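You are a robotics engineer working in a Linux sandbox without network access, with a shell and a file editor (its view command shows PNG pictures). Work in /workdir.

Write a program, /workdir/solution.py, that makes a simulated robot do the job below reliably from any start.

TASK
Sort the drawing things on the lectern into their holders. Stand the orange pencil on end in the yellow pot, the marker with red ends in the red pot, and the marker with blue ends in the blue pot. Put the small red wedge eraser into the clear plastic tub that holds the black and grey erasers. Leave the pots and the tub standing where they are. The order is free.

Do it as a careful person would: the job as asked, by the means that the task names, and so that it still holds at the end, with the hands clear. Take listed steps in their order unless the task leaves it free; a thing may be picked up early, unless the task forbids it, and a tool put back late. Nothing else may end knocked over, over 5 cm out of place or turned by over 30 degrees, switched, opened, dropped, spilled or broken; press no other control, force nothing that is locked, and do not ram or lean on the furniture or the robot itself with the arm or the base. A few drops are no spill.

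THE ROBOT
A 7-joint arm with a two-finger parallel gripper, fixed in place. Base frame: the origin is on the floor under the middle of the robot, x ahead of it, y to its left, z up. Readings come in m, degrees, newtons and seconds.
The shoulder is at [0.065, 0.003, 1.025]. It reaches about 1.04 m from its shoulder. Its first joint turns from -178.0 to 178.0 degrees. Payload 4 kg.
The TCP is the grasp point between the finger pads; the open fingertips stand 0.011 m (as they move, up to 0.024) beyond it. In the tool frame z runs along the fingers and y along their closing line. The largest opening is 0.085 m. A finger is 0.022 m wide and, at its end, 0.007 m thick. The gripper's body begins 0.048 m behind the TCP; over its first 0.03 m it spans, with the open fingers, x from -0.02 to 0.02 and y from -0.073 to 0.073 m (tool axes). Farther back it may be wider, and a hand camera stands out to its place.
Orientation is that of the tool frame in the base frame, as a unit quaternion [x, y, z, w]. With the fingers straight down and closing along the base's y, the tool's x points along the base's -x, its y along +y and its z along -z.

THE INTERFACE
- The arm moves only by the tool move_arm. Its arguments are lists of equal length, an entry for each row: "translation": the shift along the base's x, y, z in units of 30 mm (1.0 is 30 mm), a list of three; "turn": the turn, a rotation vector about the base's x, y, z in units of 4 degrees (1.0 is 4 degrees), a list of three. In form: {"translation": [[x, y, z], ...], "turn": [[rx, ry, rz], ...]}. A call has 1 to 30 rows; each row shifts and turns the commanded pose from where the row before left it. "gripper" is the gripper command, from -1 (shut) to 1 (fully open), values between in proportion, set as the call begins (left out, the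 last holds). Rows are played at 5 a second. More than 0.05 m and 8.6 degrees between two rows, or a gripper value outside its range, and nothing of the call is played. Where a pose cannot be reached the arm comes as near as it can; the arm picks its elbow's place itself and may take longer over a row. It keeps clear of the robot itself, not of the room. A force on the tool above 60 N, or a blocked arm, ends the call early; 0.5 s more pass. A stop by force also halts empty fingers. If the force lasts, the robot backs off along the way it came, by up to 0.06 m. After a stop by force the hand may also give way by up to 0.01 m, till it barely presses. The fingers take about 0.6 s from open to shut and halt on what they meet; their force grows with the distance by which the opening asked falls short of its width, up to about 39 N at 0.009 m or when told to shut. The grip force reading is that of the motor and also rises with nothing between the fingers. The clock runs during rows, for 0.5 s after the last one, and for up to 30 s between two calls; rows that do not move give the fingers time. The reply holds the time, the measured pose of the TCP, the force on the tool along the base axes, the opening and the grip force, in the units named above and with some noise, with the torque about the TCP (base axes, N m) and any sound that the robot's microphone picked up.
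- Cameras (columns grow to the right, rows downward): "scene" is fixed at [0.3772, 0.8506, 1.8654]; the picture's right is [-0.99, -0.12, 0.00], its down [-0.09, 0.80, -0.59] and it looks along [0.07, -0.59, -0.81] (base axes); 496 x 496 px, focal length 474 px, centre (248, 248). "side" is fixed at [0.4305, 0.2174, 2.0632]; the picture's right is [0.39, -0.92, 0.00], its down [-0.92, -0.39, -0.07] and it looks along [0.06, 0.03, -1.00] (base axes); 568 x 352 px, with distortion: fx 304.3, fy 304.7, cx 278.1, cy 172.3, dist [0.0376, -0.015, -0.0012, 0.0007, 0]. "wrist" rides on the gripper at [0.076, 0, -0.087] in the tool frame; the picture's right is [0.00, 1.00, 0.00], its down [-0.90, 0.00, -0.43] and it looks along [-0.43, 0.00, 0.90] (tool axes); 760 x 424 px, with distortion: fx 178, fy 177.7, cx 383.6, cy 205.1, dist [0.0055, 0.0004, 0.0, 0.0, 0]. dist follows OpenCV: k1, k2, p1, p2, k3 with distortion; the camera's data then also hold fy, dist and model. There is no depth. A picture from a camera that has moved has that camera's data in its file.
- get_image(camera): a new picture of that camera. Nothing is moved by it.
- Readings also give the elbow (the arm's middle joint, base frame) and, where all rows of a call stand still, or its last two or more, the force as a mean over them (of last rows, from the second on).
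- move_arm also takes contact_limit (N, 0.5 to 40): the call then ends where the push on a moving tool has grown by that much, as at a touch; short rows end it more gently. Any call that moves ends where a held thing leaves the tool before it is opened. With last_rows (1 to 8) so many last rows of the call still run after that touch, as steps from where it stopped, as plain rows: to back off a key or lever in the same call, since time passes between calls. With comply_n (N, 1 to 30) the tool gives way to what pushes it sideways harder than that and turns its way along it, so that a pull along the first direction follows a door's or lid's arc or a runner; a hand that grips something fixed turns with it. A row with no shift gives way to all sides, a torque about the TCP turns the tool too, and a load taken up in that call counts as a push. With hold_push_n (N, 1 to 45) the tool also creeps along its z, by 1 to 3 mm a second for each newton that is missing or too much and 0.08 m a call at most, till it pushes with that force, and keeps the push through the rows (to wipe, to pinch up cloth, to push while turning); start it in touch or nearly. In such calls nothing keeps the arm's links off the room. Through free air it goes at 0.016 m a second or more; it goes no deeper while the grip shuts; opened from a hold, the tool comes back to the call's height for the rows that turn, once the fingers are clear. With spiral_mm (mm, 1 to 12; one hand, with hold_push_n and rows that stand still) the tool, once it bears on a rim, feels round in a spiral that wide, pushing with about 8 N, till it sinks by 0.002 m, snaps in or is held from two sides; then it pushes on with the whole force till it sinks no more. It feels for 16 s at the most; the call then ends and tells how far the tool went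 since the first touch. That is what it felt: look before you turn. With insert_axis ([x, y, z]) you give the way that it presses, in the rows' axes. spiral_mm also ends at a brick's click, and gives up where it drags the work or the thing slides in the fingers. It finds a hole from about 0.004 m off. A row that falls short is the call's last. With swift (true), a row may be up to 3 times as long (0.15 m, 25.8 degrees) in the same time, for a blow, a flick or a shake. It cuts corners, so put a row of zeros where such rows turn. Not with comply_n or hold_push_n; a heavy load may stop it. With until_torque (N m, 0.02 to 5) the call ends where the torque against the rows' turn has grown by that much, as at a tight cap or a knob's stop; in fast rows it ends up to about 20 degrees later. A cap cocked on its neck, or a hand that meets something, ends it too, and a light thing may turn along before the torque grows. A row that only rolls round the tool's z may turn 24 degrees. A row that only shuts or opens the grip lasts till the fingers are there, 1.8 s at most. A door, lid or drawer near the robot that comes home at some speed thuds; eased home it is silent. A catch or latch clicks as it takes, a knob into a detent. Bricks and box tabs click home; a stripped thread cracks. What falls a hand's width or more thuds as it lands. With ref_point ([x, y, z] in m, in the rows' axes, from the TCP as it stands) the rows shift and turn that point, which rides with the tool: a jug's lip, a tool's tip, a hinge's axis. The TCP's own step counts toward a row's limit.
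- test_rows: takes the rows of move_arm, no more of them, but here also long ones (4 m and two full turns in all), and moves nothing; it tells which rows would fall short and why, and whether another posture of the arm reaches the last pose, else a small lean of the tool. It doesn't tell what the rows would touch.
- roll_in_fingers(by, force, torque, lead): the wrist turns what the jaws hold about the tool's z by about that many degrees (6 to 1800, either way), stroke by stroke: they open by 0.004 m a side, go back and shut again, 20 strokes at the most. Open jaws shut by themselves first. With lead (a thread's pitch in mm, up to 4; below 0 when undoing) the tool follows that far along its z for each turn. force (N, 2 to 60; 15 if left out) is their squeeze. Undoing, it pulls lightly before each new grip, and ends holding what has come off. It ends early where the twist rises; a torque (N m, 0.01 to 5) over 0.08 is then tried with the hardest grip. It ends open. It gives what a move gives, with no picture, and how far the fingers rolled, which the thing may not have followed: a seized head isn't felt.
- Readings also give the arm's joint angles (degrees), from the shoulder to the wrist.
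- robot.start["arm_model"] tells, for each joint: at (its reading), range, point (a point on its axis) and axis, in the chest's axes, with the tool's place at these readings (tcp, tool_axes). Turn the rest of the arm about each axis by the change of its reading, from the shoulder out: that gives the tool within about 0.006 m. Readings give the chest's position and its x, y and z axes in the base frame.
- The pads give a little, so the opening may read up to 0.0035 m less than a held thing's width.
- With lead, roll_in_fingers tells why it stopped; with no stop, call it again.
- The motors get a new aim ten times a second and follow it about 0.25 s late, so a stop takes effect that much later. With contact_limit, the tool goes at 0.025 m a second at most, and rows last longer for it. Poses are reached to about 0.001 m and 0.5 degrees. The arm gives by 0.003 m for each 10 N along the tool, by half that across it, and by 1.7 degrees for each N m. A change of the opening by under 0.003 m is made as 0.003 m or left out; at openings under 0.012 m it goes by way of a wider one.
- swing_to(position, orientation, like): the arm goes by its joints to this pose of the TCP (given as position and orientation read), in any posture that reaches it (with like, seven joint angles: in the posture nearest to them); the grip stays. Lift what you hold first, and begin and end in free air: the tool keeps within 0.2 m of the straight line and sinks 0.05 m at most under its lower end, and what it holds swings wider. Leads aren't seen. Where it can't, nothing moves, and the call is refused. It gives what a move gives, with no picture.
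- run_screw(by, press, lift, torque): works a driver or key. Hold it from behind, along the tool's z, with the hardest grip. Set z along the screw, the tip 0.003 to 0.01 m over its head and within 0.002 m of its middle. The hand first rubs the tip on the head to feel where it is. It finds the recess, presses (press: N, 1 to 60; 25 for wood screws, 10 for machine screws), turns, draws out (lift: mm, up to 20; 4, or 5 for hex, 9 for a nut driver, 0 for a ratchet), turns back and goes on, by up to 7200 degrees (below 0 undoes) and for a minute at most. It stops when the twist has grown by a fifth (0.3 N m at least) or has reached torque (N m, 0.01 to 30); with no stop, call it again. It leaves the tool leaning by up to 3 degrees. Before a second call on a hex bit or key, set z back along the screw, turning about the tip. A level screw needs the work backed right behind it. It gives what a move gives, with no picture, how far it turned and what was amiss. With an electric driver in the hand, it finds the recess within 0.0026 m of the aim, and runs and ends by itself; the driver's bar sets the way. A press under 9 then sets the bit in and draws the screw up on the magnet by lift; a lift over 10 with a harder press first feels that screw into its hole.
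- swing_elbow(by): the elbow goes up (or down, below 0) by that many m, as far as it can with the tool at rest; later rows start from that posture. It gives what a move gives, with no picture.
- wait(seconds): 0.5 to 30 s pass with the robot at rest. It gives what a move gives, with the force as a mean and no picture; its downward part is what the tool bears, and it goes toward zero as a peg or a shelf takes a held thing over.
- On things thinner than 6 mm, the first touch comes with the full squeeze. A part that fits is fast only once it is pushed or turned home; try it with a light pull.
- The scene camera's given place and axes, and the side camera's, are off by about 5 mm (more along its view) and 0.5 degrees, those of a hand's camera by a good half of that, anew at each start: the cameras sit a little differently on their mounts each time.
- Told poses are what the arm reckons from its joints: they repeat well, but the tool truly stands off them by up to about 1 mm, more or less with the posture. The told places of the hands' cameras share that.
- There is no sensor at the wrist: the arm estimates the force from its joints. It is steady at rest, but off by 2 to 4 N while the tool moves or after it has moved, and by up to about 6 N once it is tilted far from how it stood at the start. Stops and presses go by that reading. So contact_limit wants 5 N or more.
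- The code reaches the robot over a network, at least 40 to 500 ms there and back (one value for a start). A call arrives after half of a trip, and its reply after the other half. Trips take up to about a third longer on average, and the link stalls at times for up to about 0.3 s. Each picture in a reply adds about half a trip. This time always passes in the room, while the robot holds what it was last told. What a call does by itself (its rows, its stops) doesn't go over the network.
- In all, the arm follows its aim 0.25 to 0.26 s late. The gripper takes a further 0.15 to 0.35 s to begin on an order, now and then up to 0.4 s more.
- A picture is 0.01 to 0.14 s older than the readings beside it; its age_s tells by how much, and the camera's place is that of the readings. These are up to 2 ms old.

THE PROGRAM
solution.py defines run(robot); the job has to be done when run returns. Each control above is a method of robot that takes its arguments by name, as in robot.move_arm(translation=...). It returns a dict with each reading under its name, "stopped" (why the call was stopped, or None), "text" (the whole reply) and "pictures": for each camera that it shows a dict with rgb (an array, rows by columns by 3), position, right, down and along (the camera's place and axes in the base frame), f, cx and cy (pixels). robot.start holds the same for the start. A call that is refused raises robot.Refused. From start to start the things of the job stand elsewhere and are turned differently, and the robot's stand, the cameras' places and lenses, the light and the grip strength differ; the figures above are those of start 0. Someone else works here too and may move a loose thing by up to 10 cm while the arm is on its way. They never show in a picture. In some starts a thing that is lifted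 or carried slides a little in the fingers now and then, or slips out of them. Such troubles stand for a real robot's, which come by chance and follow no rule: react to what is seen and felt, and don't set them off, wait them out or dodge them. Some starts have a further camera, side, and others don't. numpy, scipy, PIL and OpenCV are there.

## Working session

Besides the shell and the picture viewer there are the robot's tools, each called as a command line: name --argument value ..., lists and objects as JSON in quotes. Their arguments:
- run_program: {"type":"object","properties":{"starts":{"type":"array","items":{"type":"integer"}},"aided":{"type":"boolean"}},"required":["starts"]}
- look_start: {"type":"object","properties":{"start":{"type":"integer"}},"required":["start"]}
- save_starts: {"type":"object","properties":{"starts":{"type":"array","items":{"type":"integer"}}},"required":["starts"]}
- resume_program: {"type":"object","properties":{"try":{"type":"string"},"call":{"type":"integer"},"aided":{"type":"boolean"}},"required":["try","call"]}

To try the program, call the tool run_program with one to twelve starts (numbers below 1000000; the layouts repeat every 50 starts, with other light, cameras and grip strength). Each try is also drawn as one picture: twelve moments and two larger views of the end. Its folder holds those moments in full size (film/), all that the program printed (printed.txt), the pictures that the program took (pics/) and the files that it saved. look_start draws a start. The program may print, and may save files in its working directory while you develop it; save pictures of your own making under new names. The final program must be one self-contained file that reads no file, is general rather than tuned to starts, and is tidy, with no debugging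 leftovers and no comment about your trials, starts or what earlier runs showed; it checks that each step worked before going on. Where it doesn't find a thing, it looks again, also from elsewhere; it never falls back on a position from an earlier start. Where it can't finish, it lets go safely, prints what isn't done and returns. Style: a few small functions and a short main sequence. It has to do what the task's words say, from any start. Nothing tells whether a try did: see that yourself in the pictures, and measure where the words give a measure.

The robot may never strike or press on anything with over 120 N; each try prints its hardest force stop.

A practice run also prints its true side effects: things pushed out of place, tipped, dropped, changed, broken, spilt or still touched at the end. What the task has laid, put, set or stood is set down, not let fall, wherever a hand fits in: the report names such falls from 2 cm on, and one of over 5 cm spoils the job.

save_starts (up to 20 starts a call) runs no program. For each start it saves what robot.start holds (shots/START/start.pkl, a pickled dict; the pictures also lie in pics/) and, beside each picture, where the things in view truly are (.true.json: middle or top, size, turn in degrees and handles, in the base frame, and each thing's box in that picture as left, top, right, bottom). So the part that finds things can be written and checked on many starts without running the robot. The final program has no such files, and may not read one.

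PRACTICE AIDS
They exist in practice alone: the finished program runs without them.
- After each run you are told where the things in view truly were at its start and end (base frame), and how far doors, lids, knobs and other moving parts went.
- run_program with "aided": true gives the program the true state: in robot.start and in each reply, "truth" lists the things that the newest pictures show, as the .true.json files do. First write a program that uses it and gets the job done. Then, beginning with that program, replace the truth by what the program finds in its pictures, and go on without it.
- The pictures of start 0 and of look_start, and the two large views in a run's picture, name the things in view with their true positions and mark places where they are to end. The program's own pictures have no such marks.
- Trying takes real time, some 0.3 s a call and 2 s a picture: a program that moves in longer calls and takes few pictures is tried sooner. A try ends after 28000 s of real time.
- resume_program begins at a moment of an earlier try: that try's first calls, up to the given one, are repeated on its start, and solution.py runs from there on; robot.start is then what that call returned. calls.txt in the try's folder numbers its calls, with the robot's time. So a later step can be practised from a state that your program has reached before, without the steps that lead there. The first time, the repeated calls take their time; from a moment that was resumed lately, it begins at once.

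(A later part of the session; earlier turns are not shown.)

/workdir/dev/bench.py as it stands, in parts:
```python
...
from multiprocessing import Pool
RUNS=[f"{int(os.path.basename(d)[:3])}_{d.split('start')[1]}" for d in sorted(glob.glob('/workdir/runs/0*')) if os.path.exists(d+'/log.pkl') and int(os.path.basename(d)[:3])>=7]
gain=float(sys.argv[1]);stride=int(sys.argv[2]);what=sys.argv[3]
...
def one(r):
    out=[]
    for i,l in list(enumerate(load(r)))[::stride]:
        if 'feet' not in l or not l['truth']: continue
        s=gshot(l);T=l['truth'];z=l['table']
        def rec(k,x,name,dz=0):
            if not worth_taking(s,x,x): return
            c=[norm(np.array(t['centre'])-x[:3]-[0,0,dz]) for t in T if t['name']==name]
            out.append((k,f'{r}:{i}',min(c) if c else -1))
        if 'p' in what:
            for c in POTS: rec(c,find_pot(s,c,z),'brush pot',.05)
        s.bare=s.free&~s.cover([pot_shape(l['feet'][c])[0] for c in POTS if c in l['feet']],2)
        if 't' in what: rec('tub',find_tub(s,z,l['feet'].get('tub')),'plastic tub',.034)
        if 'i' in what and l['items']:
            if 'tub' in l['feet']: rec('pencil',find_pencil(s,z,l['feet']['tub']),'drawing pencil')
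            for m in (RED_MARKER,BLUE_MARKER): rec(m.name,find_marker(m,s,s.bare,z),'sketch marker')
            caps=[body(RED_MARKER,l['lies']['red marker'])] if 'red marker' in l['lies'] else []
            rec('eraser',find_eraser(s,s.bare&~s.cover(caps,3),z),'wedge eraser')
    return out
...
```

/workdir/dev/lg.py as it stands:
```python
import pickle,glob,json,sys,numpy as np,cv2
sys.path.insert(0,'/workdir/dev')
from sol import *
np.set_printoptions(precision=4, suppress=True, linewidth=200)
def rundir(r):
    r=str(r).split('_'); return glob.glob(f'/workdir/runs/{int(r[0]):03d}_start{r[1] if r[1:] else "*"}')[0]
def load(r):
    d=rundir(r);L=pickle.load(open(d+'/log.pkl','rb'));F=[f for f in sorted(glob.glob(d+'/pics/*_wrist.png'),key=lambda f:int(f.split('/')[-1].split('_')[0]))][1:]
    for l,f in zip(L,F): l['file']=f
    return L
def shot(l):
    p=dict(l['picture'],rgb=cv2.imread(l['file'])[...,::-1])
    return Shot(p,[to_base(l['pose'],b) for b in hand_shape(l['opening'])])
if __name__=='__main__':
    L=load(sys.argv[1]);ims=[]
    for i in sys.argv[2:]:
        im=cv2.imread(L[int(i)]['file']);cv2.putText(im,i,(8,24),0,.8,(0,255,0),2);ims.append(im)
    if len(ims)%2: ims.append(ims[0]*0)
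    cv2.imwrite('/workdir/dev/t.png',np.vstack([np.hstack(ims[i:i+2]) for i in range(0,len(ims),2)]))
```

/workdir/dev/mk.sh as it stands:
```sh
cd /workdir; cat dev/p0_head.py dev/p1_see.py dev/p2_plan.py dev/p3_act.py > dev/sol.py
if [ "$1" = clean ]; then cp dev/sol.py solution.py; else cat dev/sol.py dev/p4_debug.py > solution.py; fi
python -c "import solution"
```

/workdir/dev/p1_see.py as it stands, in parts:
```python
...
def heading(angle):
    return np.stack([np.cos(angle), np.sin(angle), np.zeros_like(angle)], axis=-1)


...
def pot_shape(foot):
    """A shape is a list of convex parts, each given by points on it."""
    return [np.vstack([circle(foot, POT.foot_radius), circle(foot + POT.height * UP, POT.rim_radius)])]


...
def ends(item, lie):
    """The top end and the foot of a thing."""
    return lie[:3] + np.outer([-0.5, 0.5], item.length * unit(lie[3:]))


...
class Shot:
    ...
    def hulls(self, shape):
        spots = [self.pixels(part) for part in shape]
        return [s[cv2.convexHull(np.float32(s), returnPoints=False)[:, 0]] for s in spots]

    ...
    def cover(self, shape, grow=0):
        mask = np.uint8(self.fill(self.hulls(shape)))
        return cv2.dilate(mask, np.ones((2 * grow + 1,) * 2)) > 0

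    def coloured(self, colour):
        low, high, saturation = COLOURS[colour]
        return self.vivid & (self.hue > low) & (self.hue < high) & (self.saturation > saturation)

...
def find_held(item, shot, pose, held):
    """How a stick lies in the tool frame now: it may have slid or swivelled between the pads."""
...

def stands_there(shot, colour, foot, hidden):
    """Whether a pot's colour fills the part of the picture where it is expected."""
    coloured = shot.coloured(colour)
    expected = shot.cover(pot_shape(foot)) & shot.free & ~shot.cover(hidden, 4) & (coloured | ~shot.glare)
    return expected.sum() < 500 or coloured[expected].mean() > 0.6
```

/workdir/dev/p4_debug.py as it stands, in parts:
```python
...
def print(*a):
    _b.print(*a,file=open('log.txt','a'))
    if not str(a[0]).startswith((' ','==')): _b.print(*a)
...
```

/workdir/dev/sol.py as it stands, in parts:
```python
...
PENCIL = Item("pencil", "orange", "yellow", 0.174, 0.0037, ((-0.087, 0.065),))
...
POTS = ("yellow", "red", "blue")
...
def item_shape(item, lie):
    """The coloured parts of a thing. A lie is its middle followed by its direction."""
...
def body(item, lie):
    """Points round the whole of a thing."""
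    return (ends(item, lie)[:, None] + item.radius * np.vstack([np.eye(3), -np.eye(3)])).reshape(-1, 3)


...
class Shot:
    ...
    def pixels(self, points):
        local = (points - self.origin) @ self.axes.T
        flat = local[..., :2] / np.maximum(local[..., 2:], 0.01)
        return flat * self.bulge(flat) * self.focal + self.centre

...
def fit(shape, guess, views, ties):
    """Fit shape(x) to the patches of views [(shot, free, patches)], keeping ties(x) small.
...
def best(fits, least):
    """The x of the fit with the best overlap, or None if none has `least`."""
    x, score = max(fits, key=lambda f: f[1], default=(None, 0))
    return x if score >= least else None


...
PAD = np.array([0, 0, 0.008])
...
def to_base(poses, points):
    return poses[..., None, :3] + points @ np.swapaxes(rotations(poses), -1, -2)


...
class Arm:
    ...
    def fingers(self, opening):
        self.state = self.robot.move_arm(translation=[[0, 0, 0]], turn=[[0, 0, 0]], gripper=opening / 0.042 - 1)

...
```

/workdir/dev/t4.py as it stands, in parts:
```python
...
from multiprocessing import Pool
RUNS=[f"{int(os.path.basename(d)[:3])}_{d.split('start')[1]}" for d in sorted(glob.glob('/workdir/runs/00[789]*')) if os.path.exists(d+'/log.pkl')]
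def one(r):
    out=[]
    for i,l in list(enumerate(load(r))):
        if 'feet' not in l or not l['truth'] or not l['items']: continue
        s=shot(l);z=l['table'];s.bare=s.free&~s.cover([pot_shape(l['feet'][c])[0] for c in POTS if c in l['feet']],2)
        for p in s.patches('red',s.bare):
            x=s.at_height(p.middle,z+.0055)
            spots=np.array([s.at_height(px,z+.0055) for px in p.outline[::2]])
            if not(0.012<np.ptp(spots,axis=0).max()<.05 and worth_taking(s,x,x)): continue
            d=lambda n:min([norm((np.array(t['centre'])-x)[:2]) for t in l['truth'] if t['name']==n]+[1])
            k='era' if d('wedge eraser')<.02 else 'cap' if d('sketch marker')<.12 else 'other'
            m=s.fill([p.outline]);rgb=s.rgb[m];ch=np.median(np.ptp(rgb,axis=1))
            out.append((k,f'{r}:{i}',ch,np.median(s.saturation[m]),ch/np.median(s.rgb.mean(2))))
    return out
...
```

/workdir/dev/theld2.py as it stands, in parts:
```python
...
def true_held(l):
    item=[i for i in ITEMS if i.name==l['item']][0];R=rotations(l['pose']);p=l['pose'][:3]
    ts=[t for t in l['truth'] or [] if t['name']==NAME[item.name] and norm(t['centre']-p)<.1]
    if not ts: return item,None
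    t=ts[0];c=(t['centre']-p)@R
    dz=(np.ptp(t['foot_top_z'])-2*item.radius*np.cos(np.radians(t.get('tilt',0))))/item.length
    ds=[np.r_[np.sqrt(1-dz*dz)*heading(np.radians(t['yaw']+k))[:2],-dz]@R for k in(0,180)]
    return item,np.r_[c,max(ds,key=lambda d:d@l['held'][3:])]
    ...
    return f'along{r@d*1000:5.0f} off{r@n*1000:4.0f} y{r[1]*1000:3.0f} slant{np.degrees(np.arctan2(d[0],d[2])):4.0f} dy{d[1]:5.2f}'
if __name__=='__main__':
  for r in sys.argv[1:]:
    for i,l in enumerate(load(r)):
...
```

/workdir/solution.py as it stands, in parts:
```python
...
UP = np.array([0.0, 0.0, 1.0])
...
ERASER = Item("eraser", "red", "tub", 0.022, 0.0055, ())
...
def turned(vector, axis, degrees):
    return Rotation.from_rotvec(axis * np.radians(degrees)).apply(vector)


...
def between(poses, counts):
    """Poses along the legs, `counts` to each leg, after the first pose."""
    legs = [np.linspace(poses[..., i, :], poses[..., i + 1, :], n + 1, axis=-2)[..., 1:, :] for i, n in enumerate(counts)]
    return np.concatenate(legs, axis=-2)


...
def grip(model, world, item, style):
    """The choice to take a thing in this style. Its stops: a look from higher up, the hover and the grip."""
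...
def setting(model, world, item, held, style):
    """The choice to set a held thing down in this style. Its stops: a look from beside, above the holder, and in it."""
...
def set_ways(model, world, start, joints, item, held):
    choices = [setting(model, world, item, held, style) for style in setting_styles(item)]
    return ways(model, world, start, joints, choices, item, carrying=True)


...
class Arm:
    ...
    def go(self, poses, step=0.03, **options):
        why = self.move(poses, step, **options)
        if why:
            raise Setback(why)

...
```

```bash
cd /workdir/dev; sed -n 1,16p theld2.py; cat > tswivel.py <<'E'
from lg import *
import os,sol
from multiprocessing import Pool
src=open('theld2.py').read();exec(src[:src.index("if __name__")] if "if __name__" in src else src[:src.index("for r in sys")])
RUNS=[f"{int(os.path.basename(d)[:3])}_{d.split('start')[1]}" for d in sorted(glob.glob('/workdir/runs/00[89]*')+glob.glob('/workdir/runs/011*'))]
CASES=[(0,0),(15,0),(-15,0),(0,12),(0,-12),(8,25),(-8,-25)]
def corrupt(h,slide,deg):
    R=Rotation.from_rotvec([0,np.radians(deg),0]);return np.r_[PAD+R.apply(h[:3]-PAD+slide/1000*h[3:]),R.apply(h[3:])]
def one(r):
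    out=[];seen=set()
    for i,l in enumerate(load(r)):
        if 'held' not in l or l['item'] in seen: continue
        seen.add(l['item']);item,t=true_held(l);s=shot(l);s.bare=s.free&~s.cover([pot_shape(l['feet'][c])[0] for c in POTS if c in l['feet']],2)
        for c in CASES:
            h=corrupt(l['held'],*c);f=find_held(item,s,l['pose'],h);e=ends(item,f)[1]-ends(item,t)[1]
            out.append((item is PENCIL,c,1000*norm(e-t[3:]*(e@t[3:])),1000*abs(e@t[3:]),f is h,f'{r}:{i}'))
    return out
if __name__=='__main__':
    R=sum(Pool(2).map(one,RUNS,1),[])
    for p in (True,False):
        for c in CASES:
            a=np.array([r[2:5] for r in R if r[0]==p and r[1]==c]);print('pencil' if p else 'marker',c,len(a),'side',np.percentile(a[:,0],[50,90,100]).round(),'along',np.percentile(a[:,1],[50,90,100]).round(),'same',int(a[:,2].sum()),max((r for r in R if r[0]==p and r[1]==c),key=lambda r:r[2])[5])
E
time OMP_NUM_THREADS=1 python tswivel.py
```

```text
from lg import *
from replay import NAME
def true_held(l):
    item=[i for i in ITEMS if i.name==l['item']][0];R=rotations(l['pose']);p=l['pose'][:3]
    ts=[t for t in l['truth'] or [] if t['name']==NAME[item.name] and norm(t['centre']-p)<.1]
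    if not ts: return item,None
    t=ts[0];c=(t['centre']-p)@R
    dz=(np.ptp(t['foot_top_z'])-2*item.radius*np.cos(np.radians(t.get('tilt',0))))/item.length
    ds=[np.r_[np.sqrt(1-dz*dz)*heading(np.radians(t['yaw']+k))[:2],-dz]@R for k in(0,180)]
    return item,np.r_[c,max(ds,key=lambda d:d@l['held'][3:])]
def desc(h,item):
    d=h[3:];r=h[:3]-PAD;n=np.cross(d,[0,1,0])
    return f'along{r@d*1000:5.0f} off{r@n*1000:4.0f} y{r[1]*1000:3.0f} slant{np.degrees(np.arctan2(d[0],d[2])):4.0f} dy{d[1]:5.2f}'
if __name__=='__main__':
  for r in sys.argv[1:]:
    for i,l in enumerate(load(r)):
pencil (0, 0) 24 side [3. 6. 9.] along [2. 4. 5.] same 2 9_25:10
pencil (15, 0) 24 side [3. 6. 9.] along [14. 17. 25.] same 2 9_25:10
pencil (-15, 0) 24 side [3. 6. 9.] along [ 2.  6. 16.] same 2 9_25:10
pencil (0, 12) 24 side [26. 29. 34.] along [ 3.  6. 10.] same 2 9_25:10
pencil (0, -12) 24 side [24. 28. 31.] along [ 8. 14. 18.] same 2 11_333310:7
pencil (8, 25) 24 side [51. 54. 56.] along [10. 22. 26.] same 2 9_18:13
pencil (-8, -25) 24 side [59. 68. 72.] along [22. 29. 34.] same 2 11_333310:7
marker (0, 0) 48 side [ 2.  6. 15.] along [1. 4. 7.] same 0 11_20205:24
marker (15, 0) 48 side [ 2.  7. 14.] along [3. 7. 9.] same 0 11_20205:24
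marker (-15, 0) 48 side [ 2.  6. 14.] along [ 2.  6. 10.] same 0 11_20205:24
marker (0, 12) 48 side [25. 30. 36.] along [ 6. 10. 16.] same 0 8_7:19
marker (0, -12) 48 side [30. 32. 35.] along [19. 28. 34.] same 0 11_8825:19
marker (8, 25) 48 side [48. 52. 66.] along [20. 26. 34.] same 4 11_20205:24
marker (-8, -25) 48 side [48. 70. 74.] along [25. 29. 39.] same 31 11_57018:22
real	0m11.670s
user	0m22.414s
sys	0m0.306s
```

```bash
cd /workdir/dev; cat > fh2.py <<'E'
from sol import *
import os
SW=float(os.environ.get('SW',.3));OFF=float(os.environ.get('OFF',.003));RAD=float(os.environ.get('RAD',.0005));SL=float(os.environ.get('SL',.01))
def find_held(item, shot, pose, held):
    def moved(x):
        swivel = Rotation.from_rotvec([0, x[3], 0])
        return np.r_[PAD + swivel.apply(held[:3] - PAD + x[0] * held[3:] + [0, x[1], x[2]]), swivel.apply(held[3:])]

    def shape(x):
        return [to_base(pose, part) for part in item_shape(item._replace(radius=item.radius + x[4]), moved(x))]

    slab = np.vstack([body(item, moved([slide, side, 0, swivel])) for slide, side, swivel
                      in product((-0.03, 0.04), (-0.004, 0.004), (-0.6, 0, 0.6))])
    shaded = np.array(list(product((0,), (-0.03, 0.03), (-0.012, 0.034))))
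    free = shot.bare & shot.cover([to_base(pose, slab)]) & ~shot.cover([to_base(pose, shaded)] * (item is PENCIL))
    patches = shot.patches(item.colour, free)[:2]
    if not patches:
        return held
    doubts = (SL, 0.003, OFF, SW, RAD)
    x = best([fit(shape, [0,0,0,s,0], [(shot, free, patches)], lambda x: x / doubts) for s in (-.35,0,.35)], 0.5)
    return held if x is None else moved(x * [1, 0, 0, 1, 0])
E
sed -i 's/^CASES=/if os.environ.get("FH"): exec("from "+os.environ["FH"]+" import find_held")\nCASES=/' tswivel.py; export OMP_NUM_THREADS=1; FH=fh2 python tswivel.py; cat > t5.py <<'E'
from lg import *
ims=[]
for r in sys.argv[1:]:
    for i,l in enumerate(load(r)):
        if 'held' in l: im=cv2.imread(l['file'])[:400,335:435].copy();cv2.putText(im,f'{r[:6]}:{i}',(1,12),0,.4,(0,255,0),1);ims.append(im)
cv2.imwrite('t.png',np.hstack(ims[:16]))
E
python t5.py 11_20205 11_57018 9_25 11_761219 9_16
```

```text
pencil (0, 0) 24 side [14. 27. 51.] along [ 7. 12. 24.] same 2 11_90002:8
pencil (15, 0) 24 side [13. 28. 51.] along [ 8. 14. 24.] same 2 11_90002:8
pencil (-15, 0) 24 side [14. 26. 50.] along [ 8. 15. 24.] same 2 11_90002:8
pencil (0, 12) 24 side [15. 27. 51.] along [ 7. 12. 23.] same 2 11_90002:8
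pencil (0, -12) 24 side [15. 27. 51.] along [ 6. 13. 24.] same 2 11_90002:8
pencil (8, 25) 24 side [17. 31. 54.] along [ 7. 14. 15.] same 2 11_761219:9
pencil (-8, -25) 24 side [15. 39. 51.] along [ 7. 17. 25.] same 2 11_90002:8
marker (0, 0) 48 side [ 4. 25. 31.] along [ 2. 11. 19.] same 0 9_24:18
marker (15, 0) 48 side [ 4. 24. 28.] along [ 2. 10. 18.] same 0 9_19:59
marker (-15, 0) 48 side [ 4. 25. 28.] along [ 2. 13. 19.] same 0 8_13:19
marker (0, 12) 48 side [ 4. 26. 31.] along [ 2. 11. 16.] same 0 9_24:18
marker (0, -12) 48 side [ 3. 24. 28.] along [ 2. 11. 20.] same 0 9_19:59
marker (8, 25) 48 side [16. 29. 34.] along [ 3.  9. 13.] same 0 11_57018:22
marker (-8, -25) 48 side [ 3. 22. 28.] along [ 2. 12. 19.] same 0 9_19:59
```

View /workdir/dev/t.png

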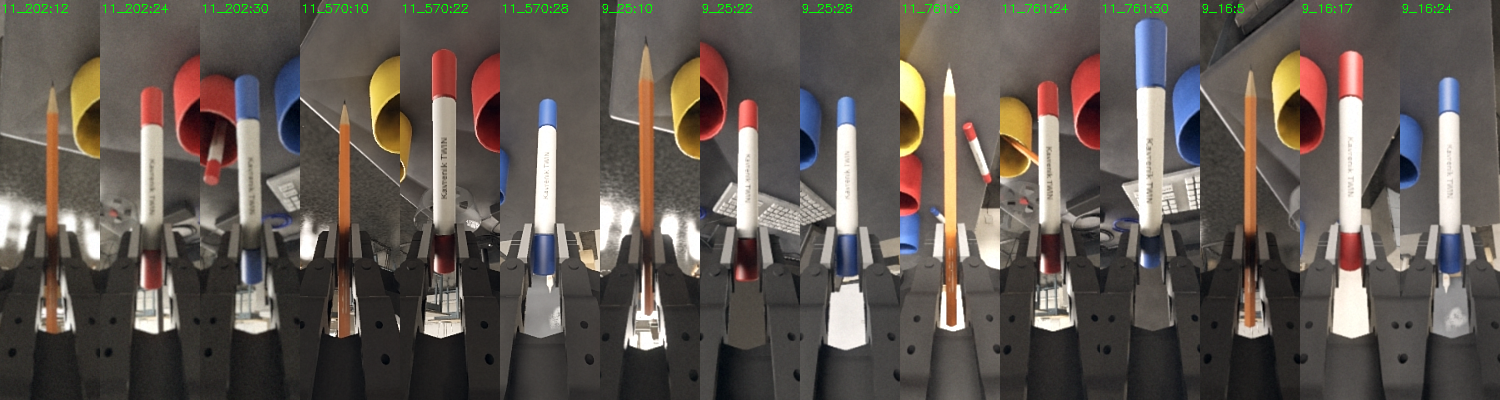

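```bash
cd /workdir/dev; ls ../shots/3 ../shots/3/pics; cat > moved0.py <<'E'
from lg import *
import os
for d in sorted(glob.glob('/workdir/runs/0*')):
    if not os.path.exists(d+'/log.pkl') or int(os.path.basename(d)[:3])<int(sys.argv[1]): continue
    n=int(d.split('start')[1]);T=[]
    for f in glob.glob(f'/workdir/shots/{n%50}/**/*.true.json',recursive=True):
        j=json.load(open(f));T+=j if isinstance(j,list) else next(v for v in j.values() if isinstance(v,list))
    if not T: continue
    L=pickle.load(open(d+'/log.pkl','rb'));msg={}
    for i,l in enumerate(L):
        for k,v in {**l.get('feet',{}),**l.get('lies',{})}.items():
            if v[2]>1.0 or (k=='eraser' and norm((v[:3]-l['feet'].get('tub',0))[:2])<.05): continue
            e=min(norm((np.array(t['centre'])-v[:3])[:2]) for t in T if t['name'] in('drawing pencil','sketch marker','brush pot','plastic tub','wedge eraser'))
            if e>.018: msg.setdefault(k,[]).append((i,round(e*1000)))
    print(os.path.basename(d)[1:].replace('start',''),{k:(len(v),v[0]) for k,v in msg.items()} or '',end='; ')
E
python moved0.py 7
```

```text
../shots/3:
pics
start.pkl

../shots/3/pics:
000_scene.json
000_scene.png
000_scene.true.json
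000_side.json
000_side.png
000_side.true.json
000_wrist.json
000_wrist.png
000_wrist.true.json
07_0 {'pencil': (1, (4, 33))}; 07_1 {'eraser': (1, (3, 58))}; 07_2 ; 07_3 ; 07_4 ; 07_5 ; 08_10 ; 08_11 ; 08_12 ; 08_13 ; 08_6 ; 08_7 ; 08_8 ; 08_9 ; 09_14 ; 09_15 ; 09_16 ; 09_17 ; 09_18 ; 09_19 {'blue': (6, (34, 39))}; 09_24 ; 09_25 ; 10_20 ; 10_21 ; 10_22 ; 10_23 {'eraser': (5, (2, 50))}; 10_26 ; 10_27 ; 10_28 ; 10_29 ; 11_1051 ; 11_20205 ; 11_333310 ; 11_4411 ; 11_57018 ; 11_761219 {'eraser': (1, (1, 58))}; 11_8825 ; 11_90002 ; 
```

```bash
cd /workdir/dev; cat > fh2.py <<'E'
from sol import *
import os
G=lambda k,d:float(os.environ.get(k,d))
SW=G('SW',.3);OFF=G('OFF',.001);SL=G('SL',.01);DR=G('DR',0);DP=G('DP',0)
def find_held(item, shot, pose, held):
    def moved(x):
        swivel = Rotation.from_rotvec([0, x[3], 0])
        return np.r_[PAD + swivel.apply(held[:3] - PAD + x[0] * held[3:] + [0, x[1], x[2]]), swivel.apply(held[3:]+[0,x[4],0])]

    def shape(x):
        return [to_base(pose, part) for part in item_shape(item._replace(radius=item.radius+(DP if item is PENCIL else DR)), moved(x))[-1:]]

    slab = np.vstack([body(item, moved([slide, side, 0, swivel,0])) for slide, side, swivel
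                      in product((-0.03, 0.04), (-0.004, 0.004), (-0.6, 0, 0.6))])
    shaded = np.array(list(product((0,), (-0.03, 0.03), (-0.08, 0.034))))
    free = shot.bare & shot.cover([to_base(pose, slab)]) & ~shot.cover([to_base(pose, shaded+s) for s in ([[0,0,0]])])
    free[int(shot.pixels(to_base(pose,np.array([[0,0,.034]])))[0,1]):]=False
    patches = shot.patches(item.colour, free)[:1]
    if not patches:
        return held
    doubts = (SL, 0.003, OFF, SW, .02)
    x = best([fit(shape, [0,0,0,s,0], [(shot, free, patches)], lambda x: x / doubts) for s in (-.35,0,.35)], 0.5)
    return held if x is None else moved(x * [1, 0, 0, 1, 0])
E
python - <<'E'
s=open('tswivel.py').read()
s=s.replace("CASES=[(0,0),(15,0),(-15,0),(0,12),(0,-12),(8,25),(-8,-25)]","CASES=[(0,0),(12,0),(0,12),(-8,-25)]").replace("f is h,f'{r}:{i}'))","f is h,f'{r}:{i}',np.degrees(np.arctan2(f[3],f[5])-np.arctan2(t[3],t[5]))))").replace("'same',int","'bias',np.median([r[6] for r in R if r[0]==p and r[1]==c]).round(1),'same',int")
open('tswivel.py','w').write(s)
E
export OMP_NUM_THREADS=1; FH=fh2 python tswivel.py; FH=fh2 DR=0.0003 DP=0.0003 python tswivel.py
```

```text
pencil (0, 0) 24 side [13. 23. 25.] along [ 5.  9. 12.] bias 5.9 same 2 8_13:7
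pencil (12, 0) 24 side [11. 21. 25.] along [ 6. 10. 12.] bias 4.5 same 2 8_13:7
pencil (0, 12) 24 side [15. 25. 26.] along [ 5. 10. 12.] bias 7.5 same 2 9_19:6
pencil (-8, -25) 24 side [13. 24. 49.] along [ 6. 11. 19.] bias 5.2 same 2 11_761219:9
marker (0, 0) 48 side [11. 17. 27.] along [ 9. 13. 30.] bias 5.3 same 1 11_1051:20
marker (12, 0) 48 side [10. 16. 28.] along [ 7. 12. 31.] bias 4.7 same 1 11_90002:20
marker (0, 12) 48 side [12. 18. 27.] along [ 9. 14. 30.] bias 5.5 same 1 11_1051:20
marker (-8, -25) 48 side [12. 18. 48.] along [ 9. 14. 29.] bias 5.4 same 1 9_16:17
pencil (0, 0) 24 side [ 6. 16. 18.] along [4. 7. 9.] bias 2.1 same 2 8_12:8
pencil (12, 0) 24 side [ 6. 15. 22.] along [ 4. 10. 11.] bias 0.9 same 2 8_12:8
pencil (0, 12) 24 side [ 9. 18. 26.] along [5. 7. 9.] bias 3.4 same 2 9_19:6
pencil (-8, -25) 24 side [ 7. 17. 49.] along [ 4.  9. 19.] bias 1.4 same 2 11_761219:9
marker (0, 0) 48 side [ 7. 13. 28.] along [ 5. 10. 31.] bias 3.1 same 1 11_90002:20
marker (12, 0) 48 side [ 5. 11. 30.] along [ 4.  9. 33.] bias 2.4 same 1 11_1051:20
marker (0, 12) 48 side [ 8. 14. 28.] along [ 6. 10. 31.] bias 3.5 same 1 11_90002:20
marker (-8, -25) 48 side [ 8. 14. 48.] along [ 6. 11. 31.] bias 3.4 same 1 9_16:17
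```

```bash
cd /workdir/dev; export OMP_NUM_THREADS=1; FH=fh2 DR=0.0006 DP=0.0004 python tswivel.py; FH=fh2 DR=0.0007 DP=0.0005 SW=0.1 python tswivel.py; python - <<'E'
import json
j=json.load(open('../shots/3/pics/000_side.true.json'));j=j if isinstance(j,list) else next(v for v in j.values() if isinstance(v,list))
for t in j:
    if t['name'] in('sketch marker','drawing pencil'): print(t)
E
```

```text
pencil (0, 0) 24 side [ 6. 14. 20.] along [3. 7. 9.] bias 1.2 same 2 8_12:8
pencil (12, 0) 24 side [ 4. 13. 25.] along [ 3. 10. 11.] bias 0.1 same 2 8_12:8
pencil (0, 12) 24 side [ 7. 18. 26.] along [4. 7. 9.] bias 2.2 same 2 9_19:6
pencil (-8, -25) 24 side [ 6. 18. 49.] along [ 4.  9. 19.] bias 0.3 same 2 11_761219:9
marker (0, 0) 48 side [ 4.  9. 30.] along [ 3.  7. 33.] bias 1.1 same 1 11_90002:20
marker (12, 0) 48 side [ 3.  8. 32.] along [ 2.  8. 34.] bias 0.2 same 1 11_1051:20
marker (0, 12) 48 side [ 4. 10. 30.] along [ 3.  8. 32.] bias 1.3 same 1 11_90002:20
marker (-8, -25) 48 side [ 5. 10. 48.] along [ 3.  8. 32.] bias 1.4 same 1 9_16:17
pencil (0, 0) 24 side [ 4. 10. 17.] along [3. 6. 8.] bias 0.5 same 2 8_12:8
pencil (12, 0) 24 side [ 3. 10. 19.] along [ 2.  9. 11.] bias -0.6 same 2 8_12:8
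pencil (0, 12) 24 side [ 9. 17. 26.] along [5. 7. 8.] bias 3.9 same 2 9_19:6
pencil (-8, -25) 24 side [14. 26. 49.] along [ 6. 12. 19.] bias -7.7 same 2 11_761219:9
marker (0, 0) 48 side [ 3.  8. 29.] along [ 2.  6. 32.] bias 0.4 same 1 11_1051:20
marker (12, 0) 48 side [ 3.  8. 31.] along [ 2.  7. 33.] bias -0.1 same 1 11_1051:20
marker (0, 12) 48 side [ 5. 11. 28.] along [ 4.  8. 31.] bias 1.8 same 0 11_90002:20
marker (-8, -25) 48 side [ 4. 19. 48.] along [ 4. 13. 33.] bias -1.7 same 1 9_16:17
{'name': 'drawing pencil', 'centre': [0.71, 0.031, 0.987], 'size': [0.174, 0.008, 0.007], 'yaw': 90.0, 'tilt': 25, 'foot_top_z': [0.946, 1.027], 'box': [346, 248, 358, 304]}
{'name': 'sketch marker', 'centre': [0.436, 0.284, 0.952], 'size': [0.144, 0.015, 0.015], 'yaw': -118.0, 'tilt': 0, 'foot_top_z': [0.945, 0.96], 'box': [272, 146, 309, 180]}
{'name': 'sketch marker', 'centre': [0.449, 0.458, 0.952], 'size': [0.144, 0.015, 0.015], 'yaw': -126.0, 'tilt': 0, 'foot_top_z': [0.945, 0.96], 'box': [293, 102, 332, 129]}
```

```bash
cd /workdir/dev; cat > fh2.py <<'E'
from sol import *
import os
G=lambda k,d:float(os.environ.get(k,d))
def find_held(item, shot, pose, held):
    """How a stick lies in the tool frame now, judged from its free end: it may have slid or swivelled in the fingers."""
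    def moved(slide, swivel, side=0, skew=0):
        turn = Rotation.from_rotvec([0, swivel, 0])
        return np.r_[PAD + turn.apply(held[:3] - PAD + slide * held[3:] + [0, side, 0]), turn.apply(held[3:] + [0, skew, 0])]

    def shape(x):
        return [to_base(pose, item_shape(item._replace(radius=item.radius + G('DR',0.0006)), moved(*x))[-1])]

    swept = np.vstack([body(item, moved(*x)) for x in product((-0.03, 0.04), (-0.6, 0, 0.6), (-0.005, 0.005))])
    shaded = np.array(list(product((0,), (-0.04, 0.04), (-0.08, 0.034))))
    free = (shot.bare if G('BARE',0) else shot.free) & shot.cover([to_base(pose, swept)]) & ~shot.cover([to_base(pose, shaded)])
    views = [(shot, free, [patch]) for patch in shot.patches(item.colour, free)[:2]]
    fits = [fit(shape, [0, swivel, 0, 0], [view], lambda x: x / (0.01, G('SW',0.2), 0.003, 0.02))
            for view, swivel in product(views, (-0.3, 0.3))]
    x = best(fits, G('TH',0.8))
    return held if x is None else moved(x[0], x[1] - np.clip(x[1], -G('DZ',0.06), G('DZ',0.06)))
E
export OMP_NUM_THREADS=1; FH=fh2 python tswivel.py; FH=fh2 TH=0.88 DZ=0.04 DR=0.0005 python tswivel.py
```

```text
pencil (0, 0) 24 side [ 3.  6. 16.] along [ 2.  6. 12.] bias 0.3 same 4 8_12:8
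pencil (12, 0) 24 side [ 3.  7. 20.] along [ 3. 11. 14.] bias 0.3 same 4 8_12:8
pencil (0, 12) 24 side [11. 25. 29.] along [ 4.  7. 11.] bias 4.5 same 4 9_18:13
pencil (-8, -25) 24 side [12. 39. 49.] along [ 3. 18. 20.] bias -6.5 same 4 11_761219:9
marker (0, 0) 48 side [ 2.  8. 14.] along [2. 3. 8.] bias 0.3 same 40 11_20205:24
marker (12, 0) 48 side [ 2.  9. 16.] along [10. 13. 15.] bias 0.3 same 39 11_20205:24
marker (0, 12) 48 side [26. 34. 46.] along [ 2.  4. 33.] bias 12.1 same 40 11_761219:30
marker (-8, -25) 48 side [48. 49. 51.] along [24. 27. 29.] bias -24.5 same 40 11_8825:19
pencil (0, 0) 24 side [ 3.  8. 16.] along [ 3.  6. 11.] bias 0.4 same 4 8_12:8
pencil (12, 0) 24 side [ 3.  8. 20.] along [ 3. 11. 12.] bias 0.3 same 4 8_12:8
pencil (0, 12) 24 side [11. 25. 29.] along [ 4.  7. 10.] bias 4.4 same 4 9_18:13
pencil (-8, -25) 24 side [ 8. 41. 49.] along [ 3. 18. 20.] bias -5.1 same 5 11_761219:9
marker (0, 0) 48 side [ 2.  7. 14.] along [2. 3. 4.] bias 0.3 same 44 11_20205:24
marker (12, 0) 48 side [ 2.  7. 16.] along [11. 14. 15.] bias 0.3 same 46 11_20205:24
marker (0, 12) 48 side [26. 34. 48.] along [ 2.  4. 34.] bias 12.3 same 46 11_761219:30
marker (-8, -25) 48 side [48. 49. 51.] along [25. 27. 29.] bias -24.6 same 46 11_8825:19
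```

```bash
cd /workdir/dev; cat > t6.py <<'E'
from lg import *
src=open('theld2.py').read();exec(src[:src.index("if __name__")])
ims=[]
for r in sys.argv[1:]:
    for i,l in enumerate(load(r)):
        if 'held' not in l or l['item']=='pencil': continue
        item,t=true_held(l);s=shot(l);K=4
        part=to_base(l['pose'],item_shape(item,t)[-1]);h=s.hulls([part])[0];c=np.int32(h.mean(0))
        im=cv2.imread(l['file']);m=np.uint8(s.coloured(item.colour))
        im=cv2.resize(im,None,fx=K,fy=K,interpolation=cv2.INTER_NEAREST);m=cv2.resize(m,None,fx=K,fy=K,interpolation=cv2.INTER_NEAREST)
        cv2.drawContours(im,cv2.findContours(m,cv2.RETR_LIST,cv2.CHAIN_APPROX_NONE)[0],-1,(0,255,255),1);cv2.polylines(im,[np.int32((h+.5)*K)],True,(0,255,0),1)
        im=np.pad(im,((200,200),(0,0),(0,0)));ims.append(im[c[1]*K+200-170:c[1]*K+200+170,c[0]*K-80:c[0]*K+80])
cv2.imwrite('t.png',np.hstack(ims[:8]))
E
python t6.py 11_57018 9_25 11_1051 9_16
```

```text
(no output)
```

View /workdir/dev/t.png

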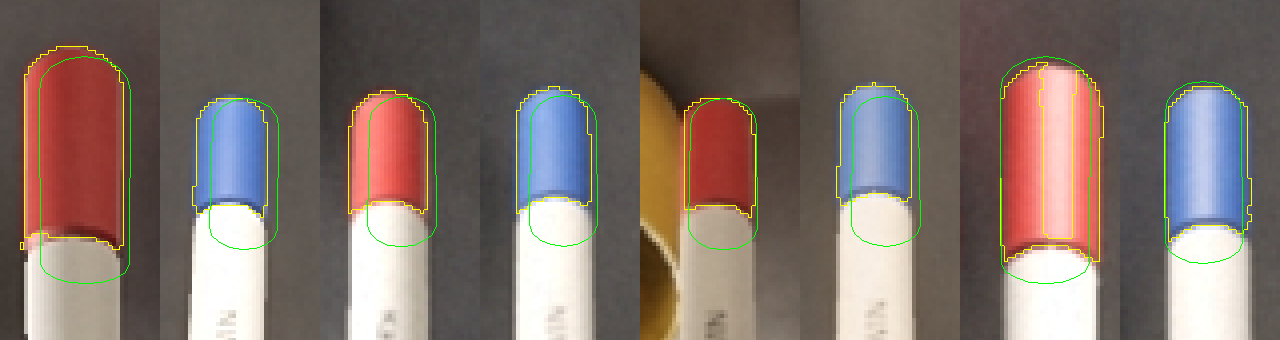

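```bash
cd /workdir/dev; export OMP_NUM_THREADS=1; FH=fh2 TH=0.68 python tswivel.py; FH=fh2 TH=0.68 BARE=1 python tswivel.py | tail -4
```

```text
pencil (0, 0) 24 side [ 3.  6. 16.] along [ 2.  6. 12.] bias 0.3 same 2 8_12:8
pencil (12, 0) 24 side [ 3.  8. 20.] along [ 3. 11. 14.] bias 0.2 same 2 8_12:8
pencil (0, 12) 24 side [11. 19. 26.] along [ 4.  7. 11.] bias 4.1 same 2 9_19:6
pencil (-8, -25) 24 side [12. 30. 49.] along [ 3.  9. 19.] bias -6.5 same 2 11_761219:9
marker (0, 0) 48 side [ 2.  8. 14.] along [3. 7. 9.] bias 0.4 same 5 11_20205:24
marker (12, 0) 48 side [ 2.  8. 15.] along [ 3. 11. 22.] bias 0.2 same 7 8_7:19
marker (0, 12) 48 side [11. 26. 46.] along [ 3.  7. 33.] bias 5.6 same 7 11_761219:30
marker (-8, -25) 48 side [ 6. 38. 49.] along [ 3. 22. 27.] bias -2.7 same 6 8_9:23
marker (0, 0) 48 side [ 2. 10. 20.] along [ 3.  8. 35.] bias 0.2 same 5 11_1051:20
marker (12, 0) 48 side [ 2. 14. 22.] along [ 4. 12. 36.] bias 0.1 same 7 11_1051:20
marker (0, 12) 48 side [12. 26. 39.] along [ 3.  8. 34.] bias 5.1 same 6 8_7:19
marker (-8, -25) 48 side [ 6. 39. 49.] along [ 3. 25. 29.] bias -2.7 same 6 8_9:23
```

```bash
cd /workdir/dev; python - <<'E'
s=open('p1_see.py').read()
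old=s[s.index("def find_held("):s.index("def stands_there(")]
new='''def find_held(item, shot, pose, held):
    """How a stick lies in the tool frame now, judged from its free end: it may have slid or swivelled."""
    def moved(slide, swivel, side=0, skew=0):
        turn = Rotation.from_rotvec([0, swivel, 0])
        middle = PAD + turn.apply(held[:3] - PAD + slide * held[3:] + [0, side, 0])
        return np.r_[middle, turn.apply(held[3:] + [0, skew, 0])]

    def shape(x):
        return [to_base(pose, item_shape(item._replace(radius=item.radius + 0.0006), moved(*x))[-1])]

    swept = np.vstack([body(item, moved(*x)) for x in product((-0.03, 0.04), (-0.6, 0, 0.6), (-0.005, 0.005))])
    shaded = np.array(list(product((0,), (-0.04, 0.04), (-0.08, 0.034))))
    free = shot.free & shot.cover([to_base(pose, swept)]) & ~shot.cover([to_base(pose, shaded)])
    x = best([fit(shape, [0, swivel, 0, 0], [(shot, free, [patch])], lambda x: x / (0.01, 0.2, 0.003, 0.02))
              for patch, swivel in product(shot.patches(item.colour, free)[:2], (-0.3, 0.3))], 0.68)
    # The camera looks along the swivel's plane, so the first few degrees of it can't be trusted.
    return held if x is None else moved(x[0], x[1] - np.clip(x[1], -0.06, 0.06))


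'''
open('p1_see.py','w').write(s.replace(old,new))
E
cat > p5_faults.py <<'E'

# ---- injected faults (practice only)
_F={}
_run=run
def run(robot):
    _F['rng']=np.random.default_rng(int(abs(sum(robot.start['joint angles']))*10)+SEED); _F['seen']=set(); _run(robot)
def _once(kind,item):
    if (kind,item) in _F['seen'] or kind not in FAULTS: return False
    _F['seen'].add((kind,item)); return _F['rng'].random()<FAULTS[kind]
def _shift(lo,hi): return _F['rng'].uniform(lo,hi)*heading(np.float64(_F['rng'].uniform(0,6.28)))
def _displace(world,item,d):
    lie=world.lies[item]
    if item is PENCIL: world.feet['tub']=world.feet['tub']+d
    world.lies[item]=np.r_[lie[:3]+d,turned(lie[3:],UP,0 if item is PENCIL else _F['rng'].uniform(-30,30))]
_hover=hover_over
def hover_over(arm,world,item):
    if _once('early',item): d=_shift(.06,.1);print(' FAULT early',d);_displace(world,item,d)
    c=_hover(arm,world,item)
    if item is not PENCIL and _once('late',item):
        d=_shift(.012,.03);print(' FAULT late',d);_displace(world,item,d);c=grip(arm.model,world,item,c.style);arm.go([c.stops[1]])
    return c
_carry=carry
def carry(arm,world,item,held):
    if _once('holder',item): d=_shift(.06,.1);print(' FAULT holder',d);world.feet[item.holder]=world.feet[item.holder]+d
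    if item is not ERASER and _once('swivel',item):
        a=_F['rng'].choice([-1,1])*_F['rng'].uniform(.15,.3);print(' FAULT swivel',a);R=Rotation.from_rotvec([0,a,0]);held=np.r_[PAD+R.apply(held[:3]-PAD+_F['rng'].uniform(-.01,.01)*held[3:]),R.apply(held[3:])]
    if _once('drop',item):
        way=next(set_ways(arm.model,world,arm.pose,arm.joints,item,held));k=_F['rng'].integers(0,8)
        arm.go(np.vstack([way.poses[:1],between(way.poses[:3],[2,12])[:k]]));print(' FAULT drop',k,arm.pose);arm.fingers(.035);arm.fingers(0)
    c=_carry(arm,world,item,held)
    if _once('holder late',item):
        d=_shift(.04,.1);print(' FAULT holder late',d);world.feet[item.holder]=world.feet[item.holder]+d;c=setting(arm.model,world,item,c.held,c.style);arm.go([c.stops[1]])
    return c
E
cat > mkf.sh <<'E'
cd /workdir; sh dev/mk.sh; echo "SEED=${2:-0}; FAULTS=$1" >> solution.py; cat dev/p5_faults.py >> solution.py; python -c "import solution"
E
sh mkf.sh "{'early':1,'holder':1,'swivel':.6,'late':.5}"; OMP_NUM_THREADS=1 python tswivel.py | cut -c1-90
```

```text
pencil (0, 0) 24 side [ 3.  6. 16.] along [ 2.  6. 12.] bias 0.3 same 2 8_12:8
pencil (12, 0) 24 side [ 3.  8. 20.] along [ 3. 11. 14.] bias 0.2 same 2 8_12:8
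pencil (0, 12) 24 side [11. 19. 26.] along [ 4.  7. 11.] bias 4.1 same 2 9_19:6
pencil (-8, -25) 24 side [12. 30. 49.] along [ 3.  9. 19.] bias -6.5 same 2 11_761219:9
marker (0, 0) 48 side [ 2.  8. 14.] along [3. 7. 9.] bias 0.4 same 5 11_20205:24
marker (12, 0) 48 side [ 2.  8. 15.] along [ 3. 11. 22.] bias 0.2 same 7 8_7:19
marker (0, 12) 48 side [11. 26. 46.] along [ 3.  7. 33.] bias 5.6 same 7 11_761219:30
marker (-8, -25) 48 side [ 6. 38. 49.] along [ 3. 22. 27.] bias -2.7 same 6 8_9:23
```

run_program --starts '[103,107,112,122]' --aided true

```text
start 103: the program ran to its end; ended at 326 s after 200 calls; force stops 0; side effects: none; picture: runs/012_start103/film.png
truly, at the start (base frame, m): drawing pencil middle [0.71, 0.031, 0.987], turned 90.0 degrees; brush pot middle [0.468, 0.08, 0.995], turned -19.0 degrees; sketch marker middle [0.436, 0.284, 0.952], turned -118.0 degrees; brush pot middle [0.605, 0.298, 0.995], turned 31.0 degrees; sketch marker middle [0.449, 0.458, 0.952], turned -126.0 degrees; brush pot middle [0.566, 0.473, 0.995], turned -68.0 degrees; wedge eraser middle [0.391, 0.155, 0.95], turned -86.0 degrees; plastic tub middle [0.71, 0.045, 0.979], turned -90.0 degrees
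truly, at the end (base frame, m): drawing pencil middle [0.479, 0.067, 1.022], turned 119.0 degrees; brush pot middle [0.468, 0.08, 0.995], turned -19.0 degrees; sketch marker middle [0.623, 0.289, 1.02], turned -35.0 degrees; brush pot middle [0.605, 0.298, 0.995], turned 31.0 degrees; sketch marker middle [0.579, 0.471, 1.021], turned -64.0 degrees; brush pot middle [0.566, 0.473, 0.995], turned -68.0 degrees; wedge eraser middle [0.717, 0.048, 0.954], turned -90.0 degrees; plastic tub middle [0.71, 0.045, 0.979], turned -90.0 degrees; wedge eraser middle [0.671, 0.032, 0.954], turned -72.0 degrees; wedge eraser middle [0.686, 0.078, 0.954], turned -144.0 degrees; wedge eraser middle [0.71, 0.003, 0.954], turned 0.0 degrees; wedge eraser middle [0.735, 0.078, 0.954], turned 144.0 degrees; wedge eraser middle [0.75, 0.032, 0.954], turned 72.0 degrees
truly, parts that move: keyboard next key slides from 0 (shut) to 2 (open) mm: -0 at the start, -0 to -0 on the way, -0 at the end; keyboard back key slides from 0 (shut) to 2 (open) mm: -0 at the start, -0 to -0 on the way, -0 at the end; keyboard plot key slides from 0 (shut) to 2 (open) mm: -0 at the start, -0 to -0 on the way, -0 at the end; keyboard print key slides from 0 (shut) to 2 (open) mm: -0 at the start, -0 to -0 on the way, -0 at the end; monitor screen turns from -15 (shut) to 5 (open) degrees: 0.1 at the start, 0.1 to 0.1 on the way, 0.1 at the end
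eraser: the grip didn't hold
red marker: the grip didn't hold
blue marker: the grip didn't hold
All four things are in their holders.

start 107: the program ran to its end; ended at 348 s after 197 calls; force stops 0; side effects: none; picture: runs/012_start107/film.png
truly, at the start (base frame, m): drawing pencil middle [0.66, 0.081, 0.987], turned 90.0 degrees; brush pot middle [0.474, 0.053, 0.995], turned 176.0 degrees; sketch marker middle [0.485, 0.259, 0.952], turned -175.0 degrees; brush pot middle [0.543, 0.41, 0.995], turned 122.0 degrees; sketch marker middle [0.419, 0.519, 0.952], turned 171.0 degrees; brush pot middle [0.501, 0.618, 0.995], turned -91.0 degrees; wedge eraser middle [0.485, 0.175, 0.95], turned 75.0 degrees; plastic tub middle [0.66, 0.095, 0.979], turned -90.0 degrees
truly, at the end (base frame, m): drawing pencil middle [0.477, 0.037, 1.022], turned 105.0 degrees; brush pot middle [0.474, 0.053, 0.995], turned 176.0 degrees; sketch marker middle [0.544, 0.415, 1.021], turned 164.0 degrees; brush pot middle [0.543, 0.41, 0.995], turned 122.0 degrees; sketch marker middle [0.499, 0.623, 1.021], turned 30.0 degrees; brush pot middle [0.501, 0.618, 0.995], turned -91.0 degrees; wedge eraser middle [0.661, 0.099, 0.954], turned 15.0 degrees; plastic tub middle [0.66, 0.095, 0.979], turned -90.0 degrees; keyboard back key middle [0.687, 0.477, 0.964], slid to -0.0 (shut 0.0, open 0.002); keyboard next key middle [0.688, 0.422, 0.964], slid to -0.0 (shut 0.0, open 0.002); keyboard print key middle [0.712, 0.478, 0.964], slid to -0.0 (shut 0.0, open 0.002); keyboard plot key middle [0.713, 0.423, 0.964], slid to -0.0 (shut 0.0, open 0.002)
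truly, parts that move: keyboard next key slides from 0 (shut) to 2 (open) mm: -0 at the start, -0 to -0 on the way, -0 at the end; keyboard plot key slides from 0 (shut) to 2 (open) mm: -0 at the start, -0 to -0 on the way, -0 at the end; keyboard back key slides from 0 (shut) to 2 (open) mm: -0 at the start, -0 to -0 on the way, -0 at the end; keyboard print key slides from 0 (shut) to 2 (open) mm: -0 at the start, -0 to -0 on the way, -0 at the end; monitor screen turns from -15 (shut) to 5 (open) degrees: 0.1 at the start, 0.1 to 0.1 on the way, 0.1 at the end; keyboard tray slides from 0 (shut) to 300 (open) mm: 0 at the start, 0 to 0 on the way, 0 at the end; control panel camera button slides from 0 (shut) to 2 (open) mm: -0 at the start, -0 to -0 on the way, -0 at the end; control panel document button slides from 0 (shut) to 2 (open) mm: -0 at the start, -0 to -0 on the way, -0 at the end
eraser: the grip didn't hold
red marker: the grip didn't hold
blue marker: the grip didn't hold
All four things are in their holders.

start 112: the program ran to its end; ended at 315 s after 198 calls; force stops 0; side effects: none; picture: runs/012_start112/film.png
truly, at the start (base frame, m): drawing pencil middle [0.71, 0.031, 0.987], turned 90.0 degrees; brush pot middle [0.421, 0.059, 0.995], turned -65.0 degrees; sketch marker middle [0.392, 0.294, 0.952], turned -101.0 degrees; brush pot middle [0.501, 0.339, 0.995], turned 73.0 degrees; sketch marker middle [0.436, 0.604, 0.952], turned 80.0 degrees; brush pot middle [0.615, 0.456, 0.995], turned 106.0 degrees; wedge eraser middle [0.522, 0.163, 0.95], turned -52.0 degrees; plastic tub middle [0.71, 0.045, 0.979], turned -90.0 degrees; wedge eraser middle [0.67, 0.032, 0.954], turned -72.0 degrees; wedge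 eraser middle [0.686, 0.078, 0.954], turned -144.0 degrees
truly, at the end (base frame, m): drawing pencil middle [0.437, 0.052, 1.022], turned 139.0 degrees; brush pot middle [0.421, 0.059, 0.995], turned -65.0 degrees; sketch marker middle [0.494, 0.357, 1.02], turned 103.0 degrees; brush pot middle [0.501, 0.339, 0.995], turned 73.0 degrees; sketch marker middle [0.636, 0.456, 1.02], turned 175.0 degrees; brush pot middle [0.615, 0.456, 0.995], turned 106.0 degrees; wedge eraser middle [0.713, 0.048, 0.954], turned -46.0 degrees; plastic tub middle [0.71, 0.045, 0.979], turned -90.0 degrees
truly, parts that move: keyboard next key slides from 0 (shut) to 2 (open) mm: -0 at the start, -0 to -0 on the way, -0 at the end; keyboard plot key slides from 0 (shut) to 2 (open) mm: -0 at the start, -0 to -0 on the way, -0 at the end; keyboard back key slides from 0 (shut) to 2 (open) mm: -0 at the start, -0 to -0 on the way, -0 at the end; keyboard print key slides from 0 (shut) to 2 (open) mm: -0 at the start, -0 to -0 on the way, -0 at the end; monitor screen turns from -15 (shut) to 5 (open) degrees: 0.1 at the start, 0.1 to 0.1 on the way, 0.1 at the end
eraser: the grip didn't hold
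red marker: it isn't seen from close by
red marker: there is no clear way
blue marker: the grip didn't hold
All four things are in their holders.

start 122: the program ran to its end; ended at 308 s after 192 calls; force stops 0; side effects: none; picture: runs/012_start122/film.png
truly, at the start (base frame, m): drawing pencil middle [0.66, 0.031, 0.987], turned 90.0 degrees; brush pot middle [0.389, 0.11, 0.995], turned -180.0 degrees; sketch marker middle [0.382, 0.293, 0.952], turned -79.0 degrees; brush pot middle [0.478, 0.306, 0.995], turned 28.0 degrees; sketch marker middle [0.367, 0.558, 0.952], turned 103.0 degrees; brush pot middle [0.548, 0.601, 0.995], turned -65.0 degrees; wedge eraser middle [0.478, 0.141, 0.95], turned -119.0 degrees; plastic tub middle [0.66, 0.045, 0.979], turned -90.0 degrees; wedge eraser middle [0.62, 0.032, 0.954], turned -72.0 degrees; wedge eraser middle [0.636, 0.079, 0.954], turned -144.0 degrees; wedge eraser middle [0.66, 0.003, 0.954], turned 0.0 degrees; wedge eraser middle [0.684, 0.079, 0.954], turned 144.0 degrees; wedge eraser middle [0.7, 0.032, 0.954], turned 72.0 degrees
truly, at the end (base frame, m): drawing pencil middle [0.376, 0.12, 1.022], turned -30.0 degrees; brush pot middle [0.389, 0.11, 0.995], turned -180.0 degrees; sketch marker middle [0.475, 0.326, 1.02], turned -75.0 degrees; brush pot middle [0.478, 0.306, 0.995], turned 28.0 degrees; sketch marker middle [0.562, 0.611, 1.019], turned -147.0 degrees; brush pot middle [0.548, 0.601, 0.995], turned -65.0 degrees; wedge eraser middle [0.658, 0.046, 0.954], turned 76.0 degrees; plastic tub middle [0.661, 0.045, 0.979], turned -90.0 degrees; keyboard back key middle [0.688, 0.427, 0.964], slid to -0.0 (shut 0.0, open 0.002); keyboard next key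 middle [0.688, 0.372, 0.964], slid to -0.0 (shut 0.0, open 0.002); keyboard print key middle [0.713, 0.428, 0.964], slid to -0.0 (shut 0.0, open 0.002); keyboard plot key middle [0.713, 0.373, 0.964], slid to -0.0 (shut 0.0, open 0.002); keyboard middle [0.725, 0.568, 0.955], turned -89.0 degrees
truly, parts that move: keyboard next key slides from 0 (shut) to 2 (open) mm: -0 at the start, -0 to -0 on the way, -0 at the end; keyboard back key slides from 0 (shut) to 2 (open) mm: -0 at the start, -0 to -0 on the way, -0 at the end; keyboard plot key slides from 0 (shut) to 2 (open) mm: -0 at the start, -0 to -0 on the way, -0 at the end; keyboard print key slides from 0 (shut) to 2 (open) mm: -0 at the start, -0 to -0 on the way, -0 at the end; monitor screen turns from -15 (shut) to 5 (open) degrees: 0.1 at the start, 0.1 to 0.1 on the way, 0.1 at the end; control panel camera button slides from 0 (shut) to 2 (open) mm: -0 at the start, -0 to -0 on the way, -0 at the end; control panel document button slides from 0 (shut) to 2 (open) mm: -0 at the start, -0 to -0 on the way, -0 at the end
pencil: there is no clear way
pencil: there is no clear way
pencil: there is no clear way
eraser: the grip didn't hold
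red marker: there is no clear way
blue marker: it isn't seen from close by
All four things are in their holders.
```

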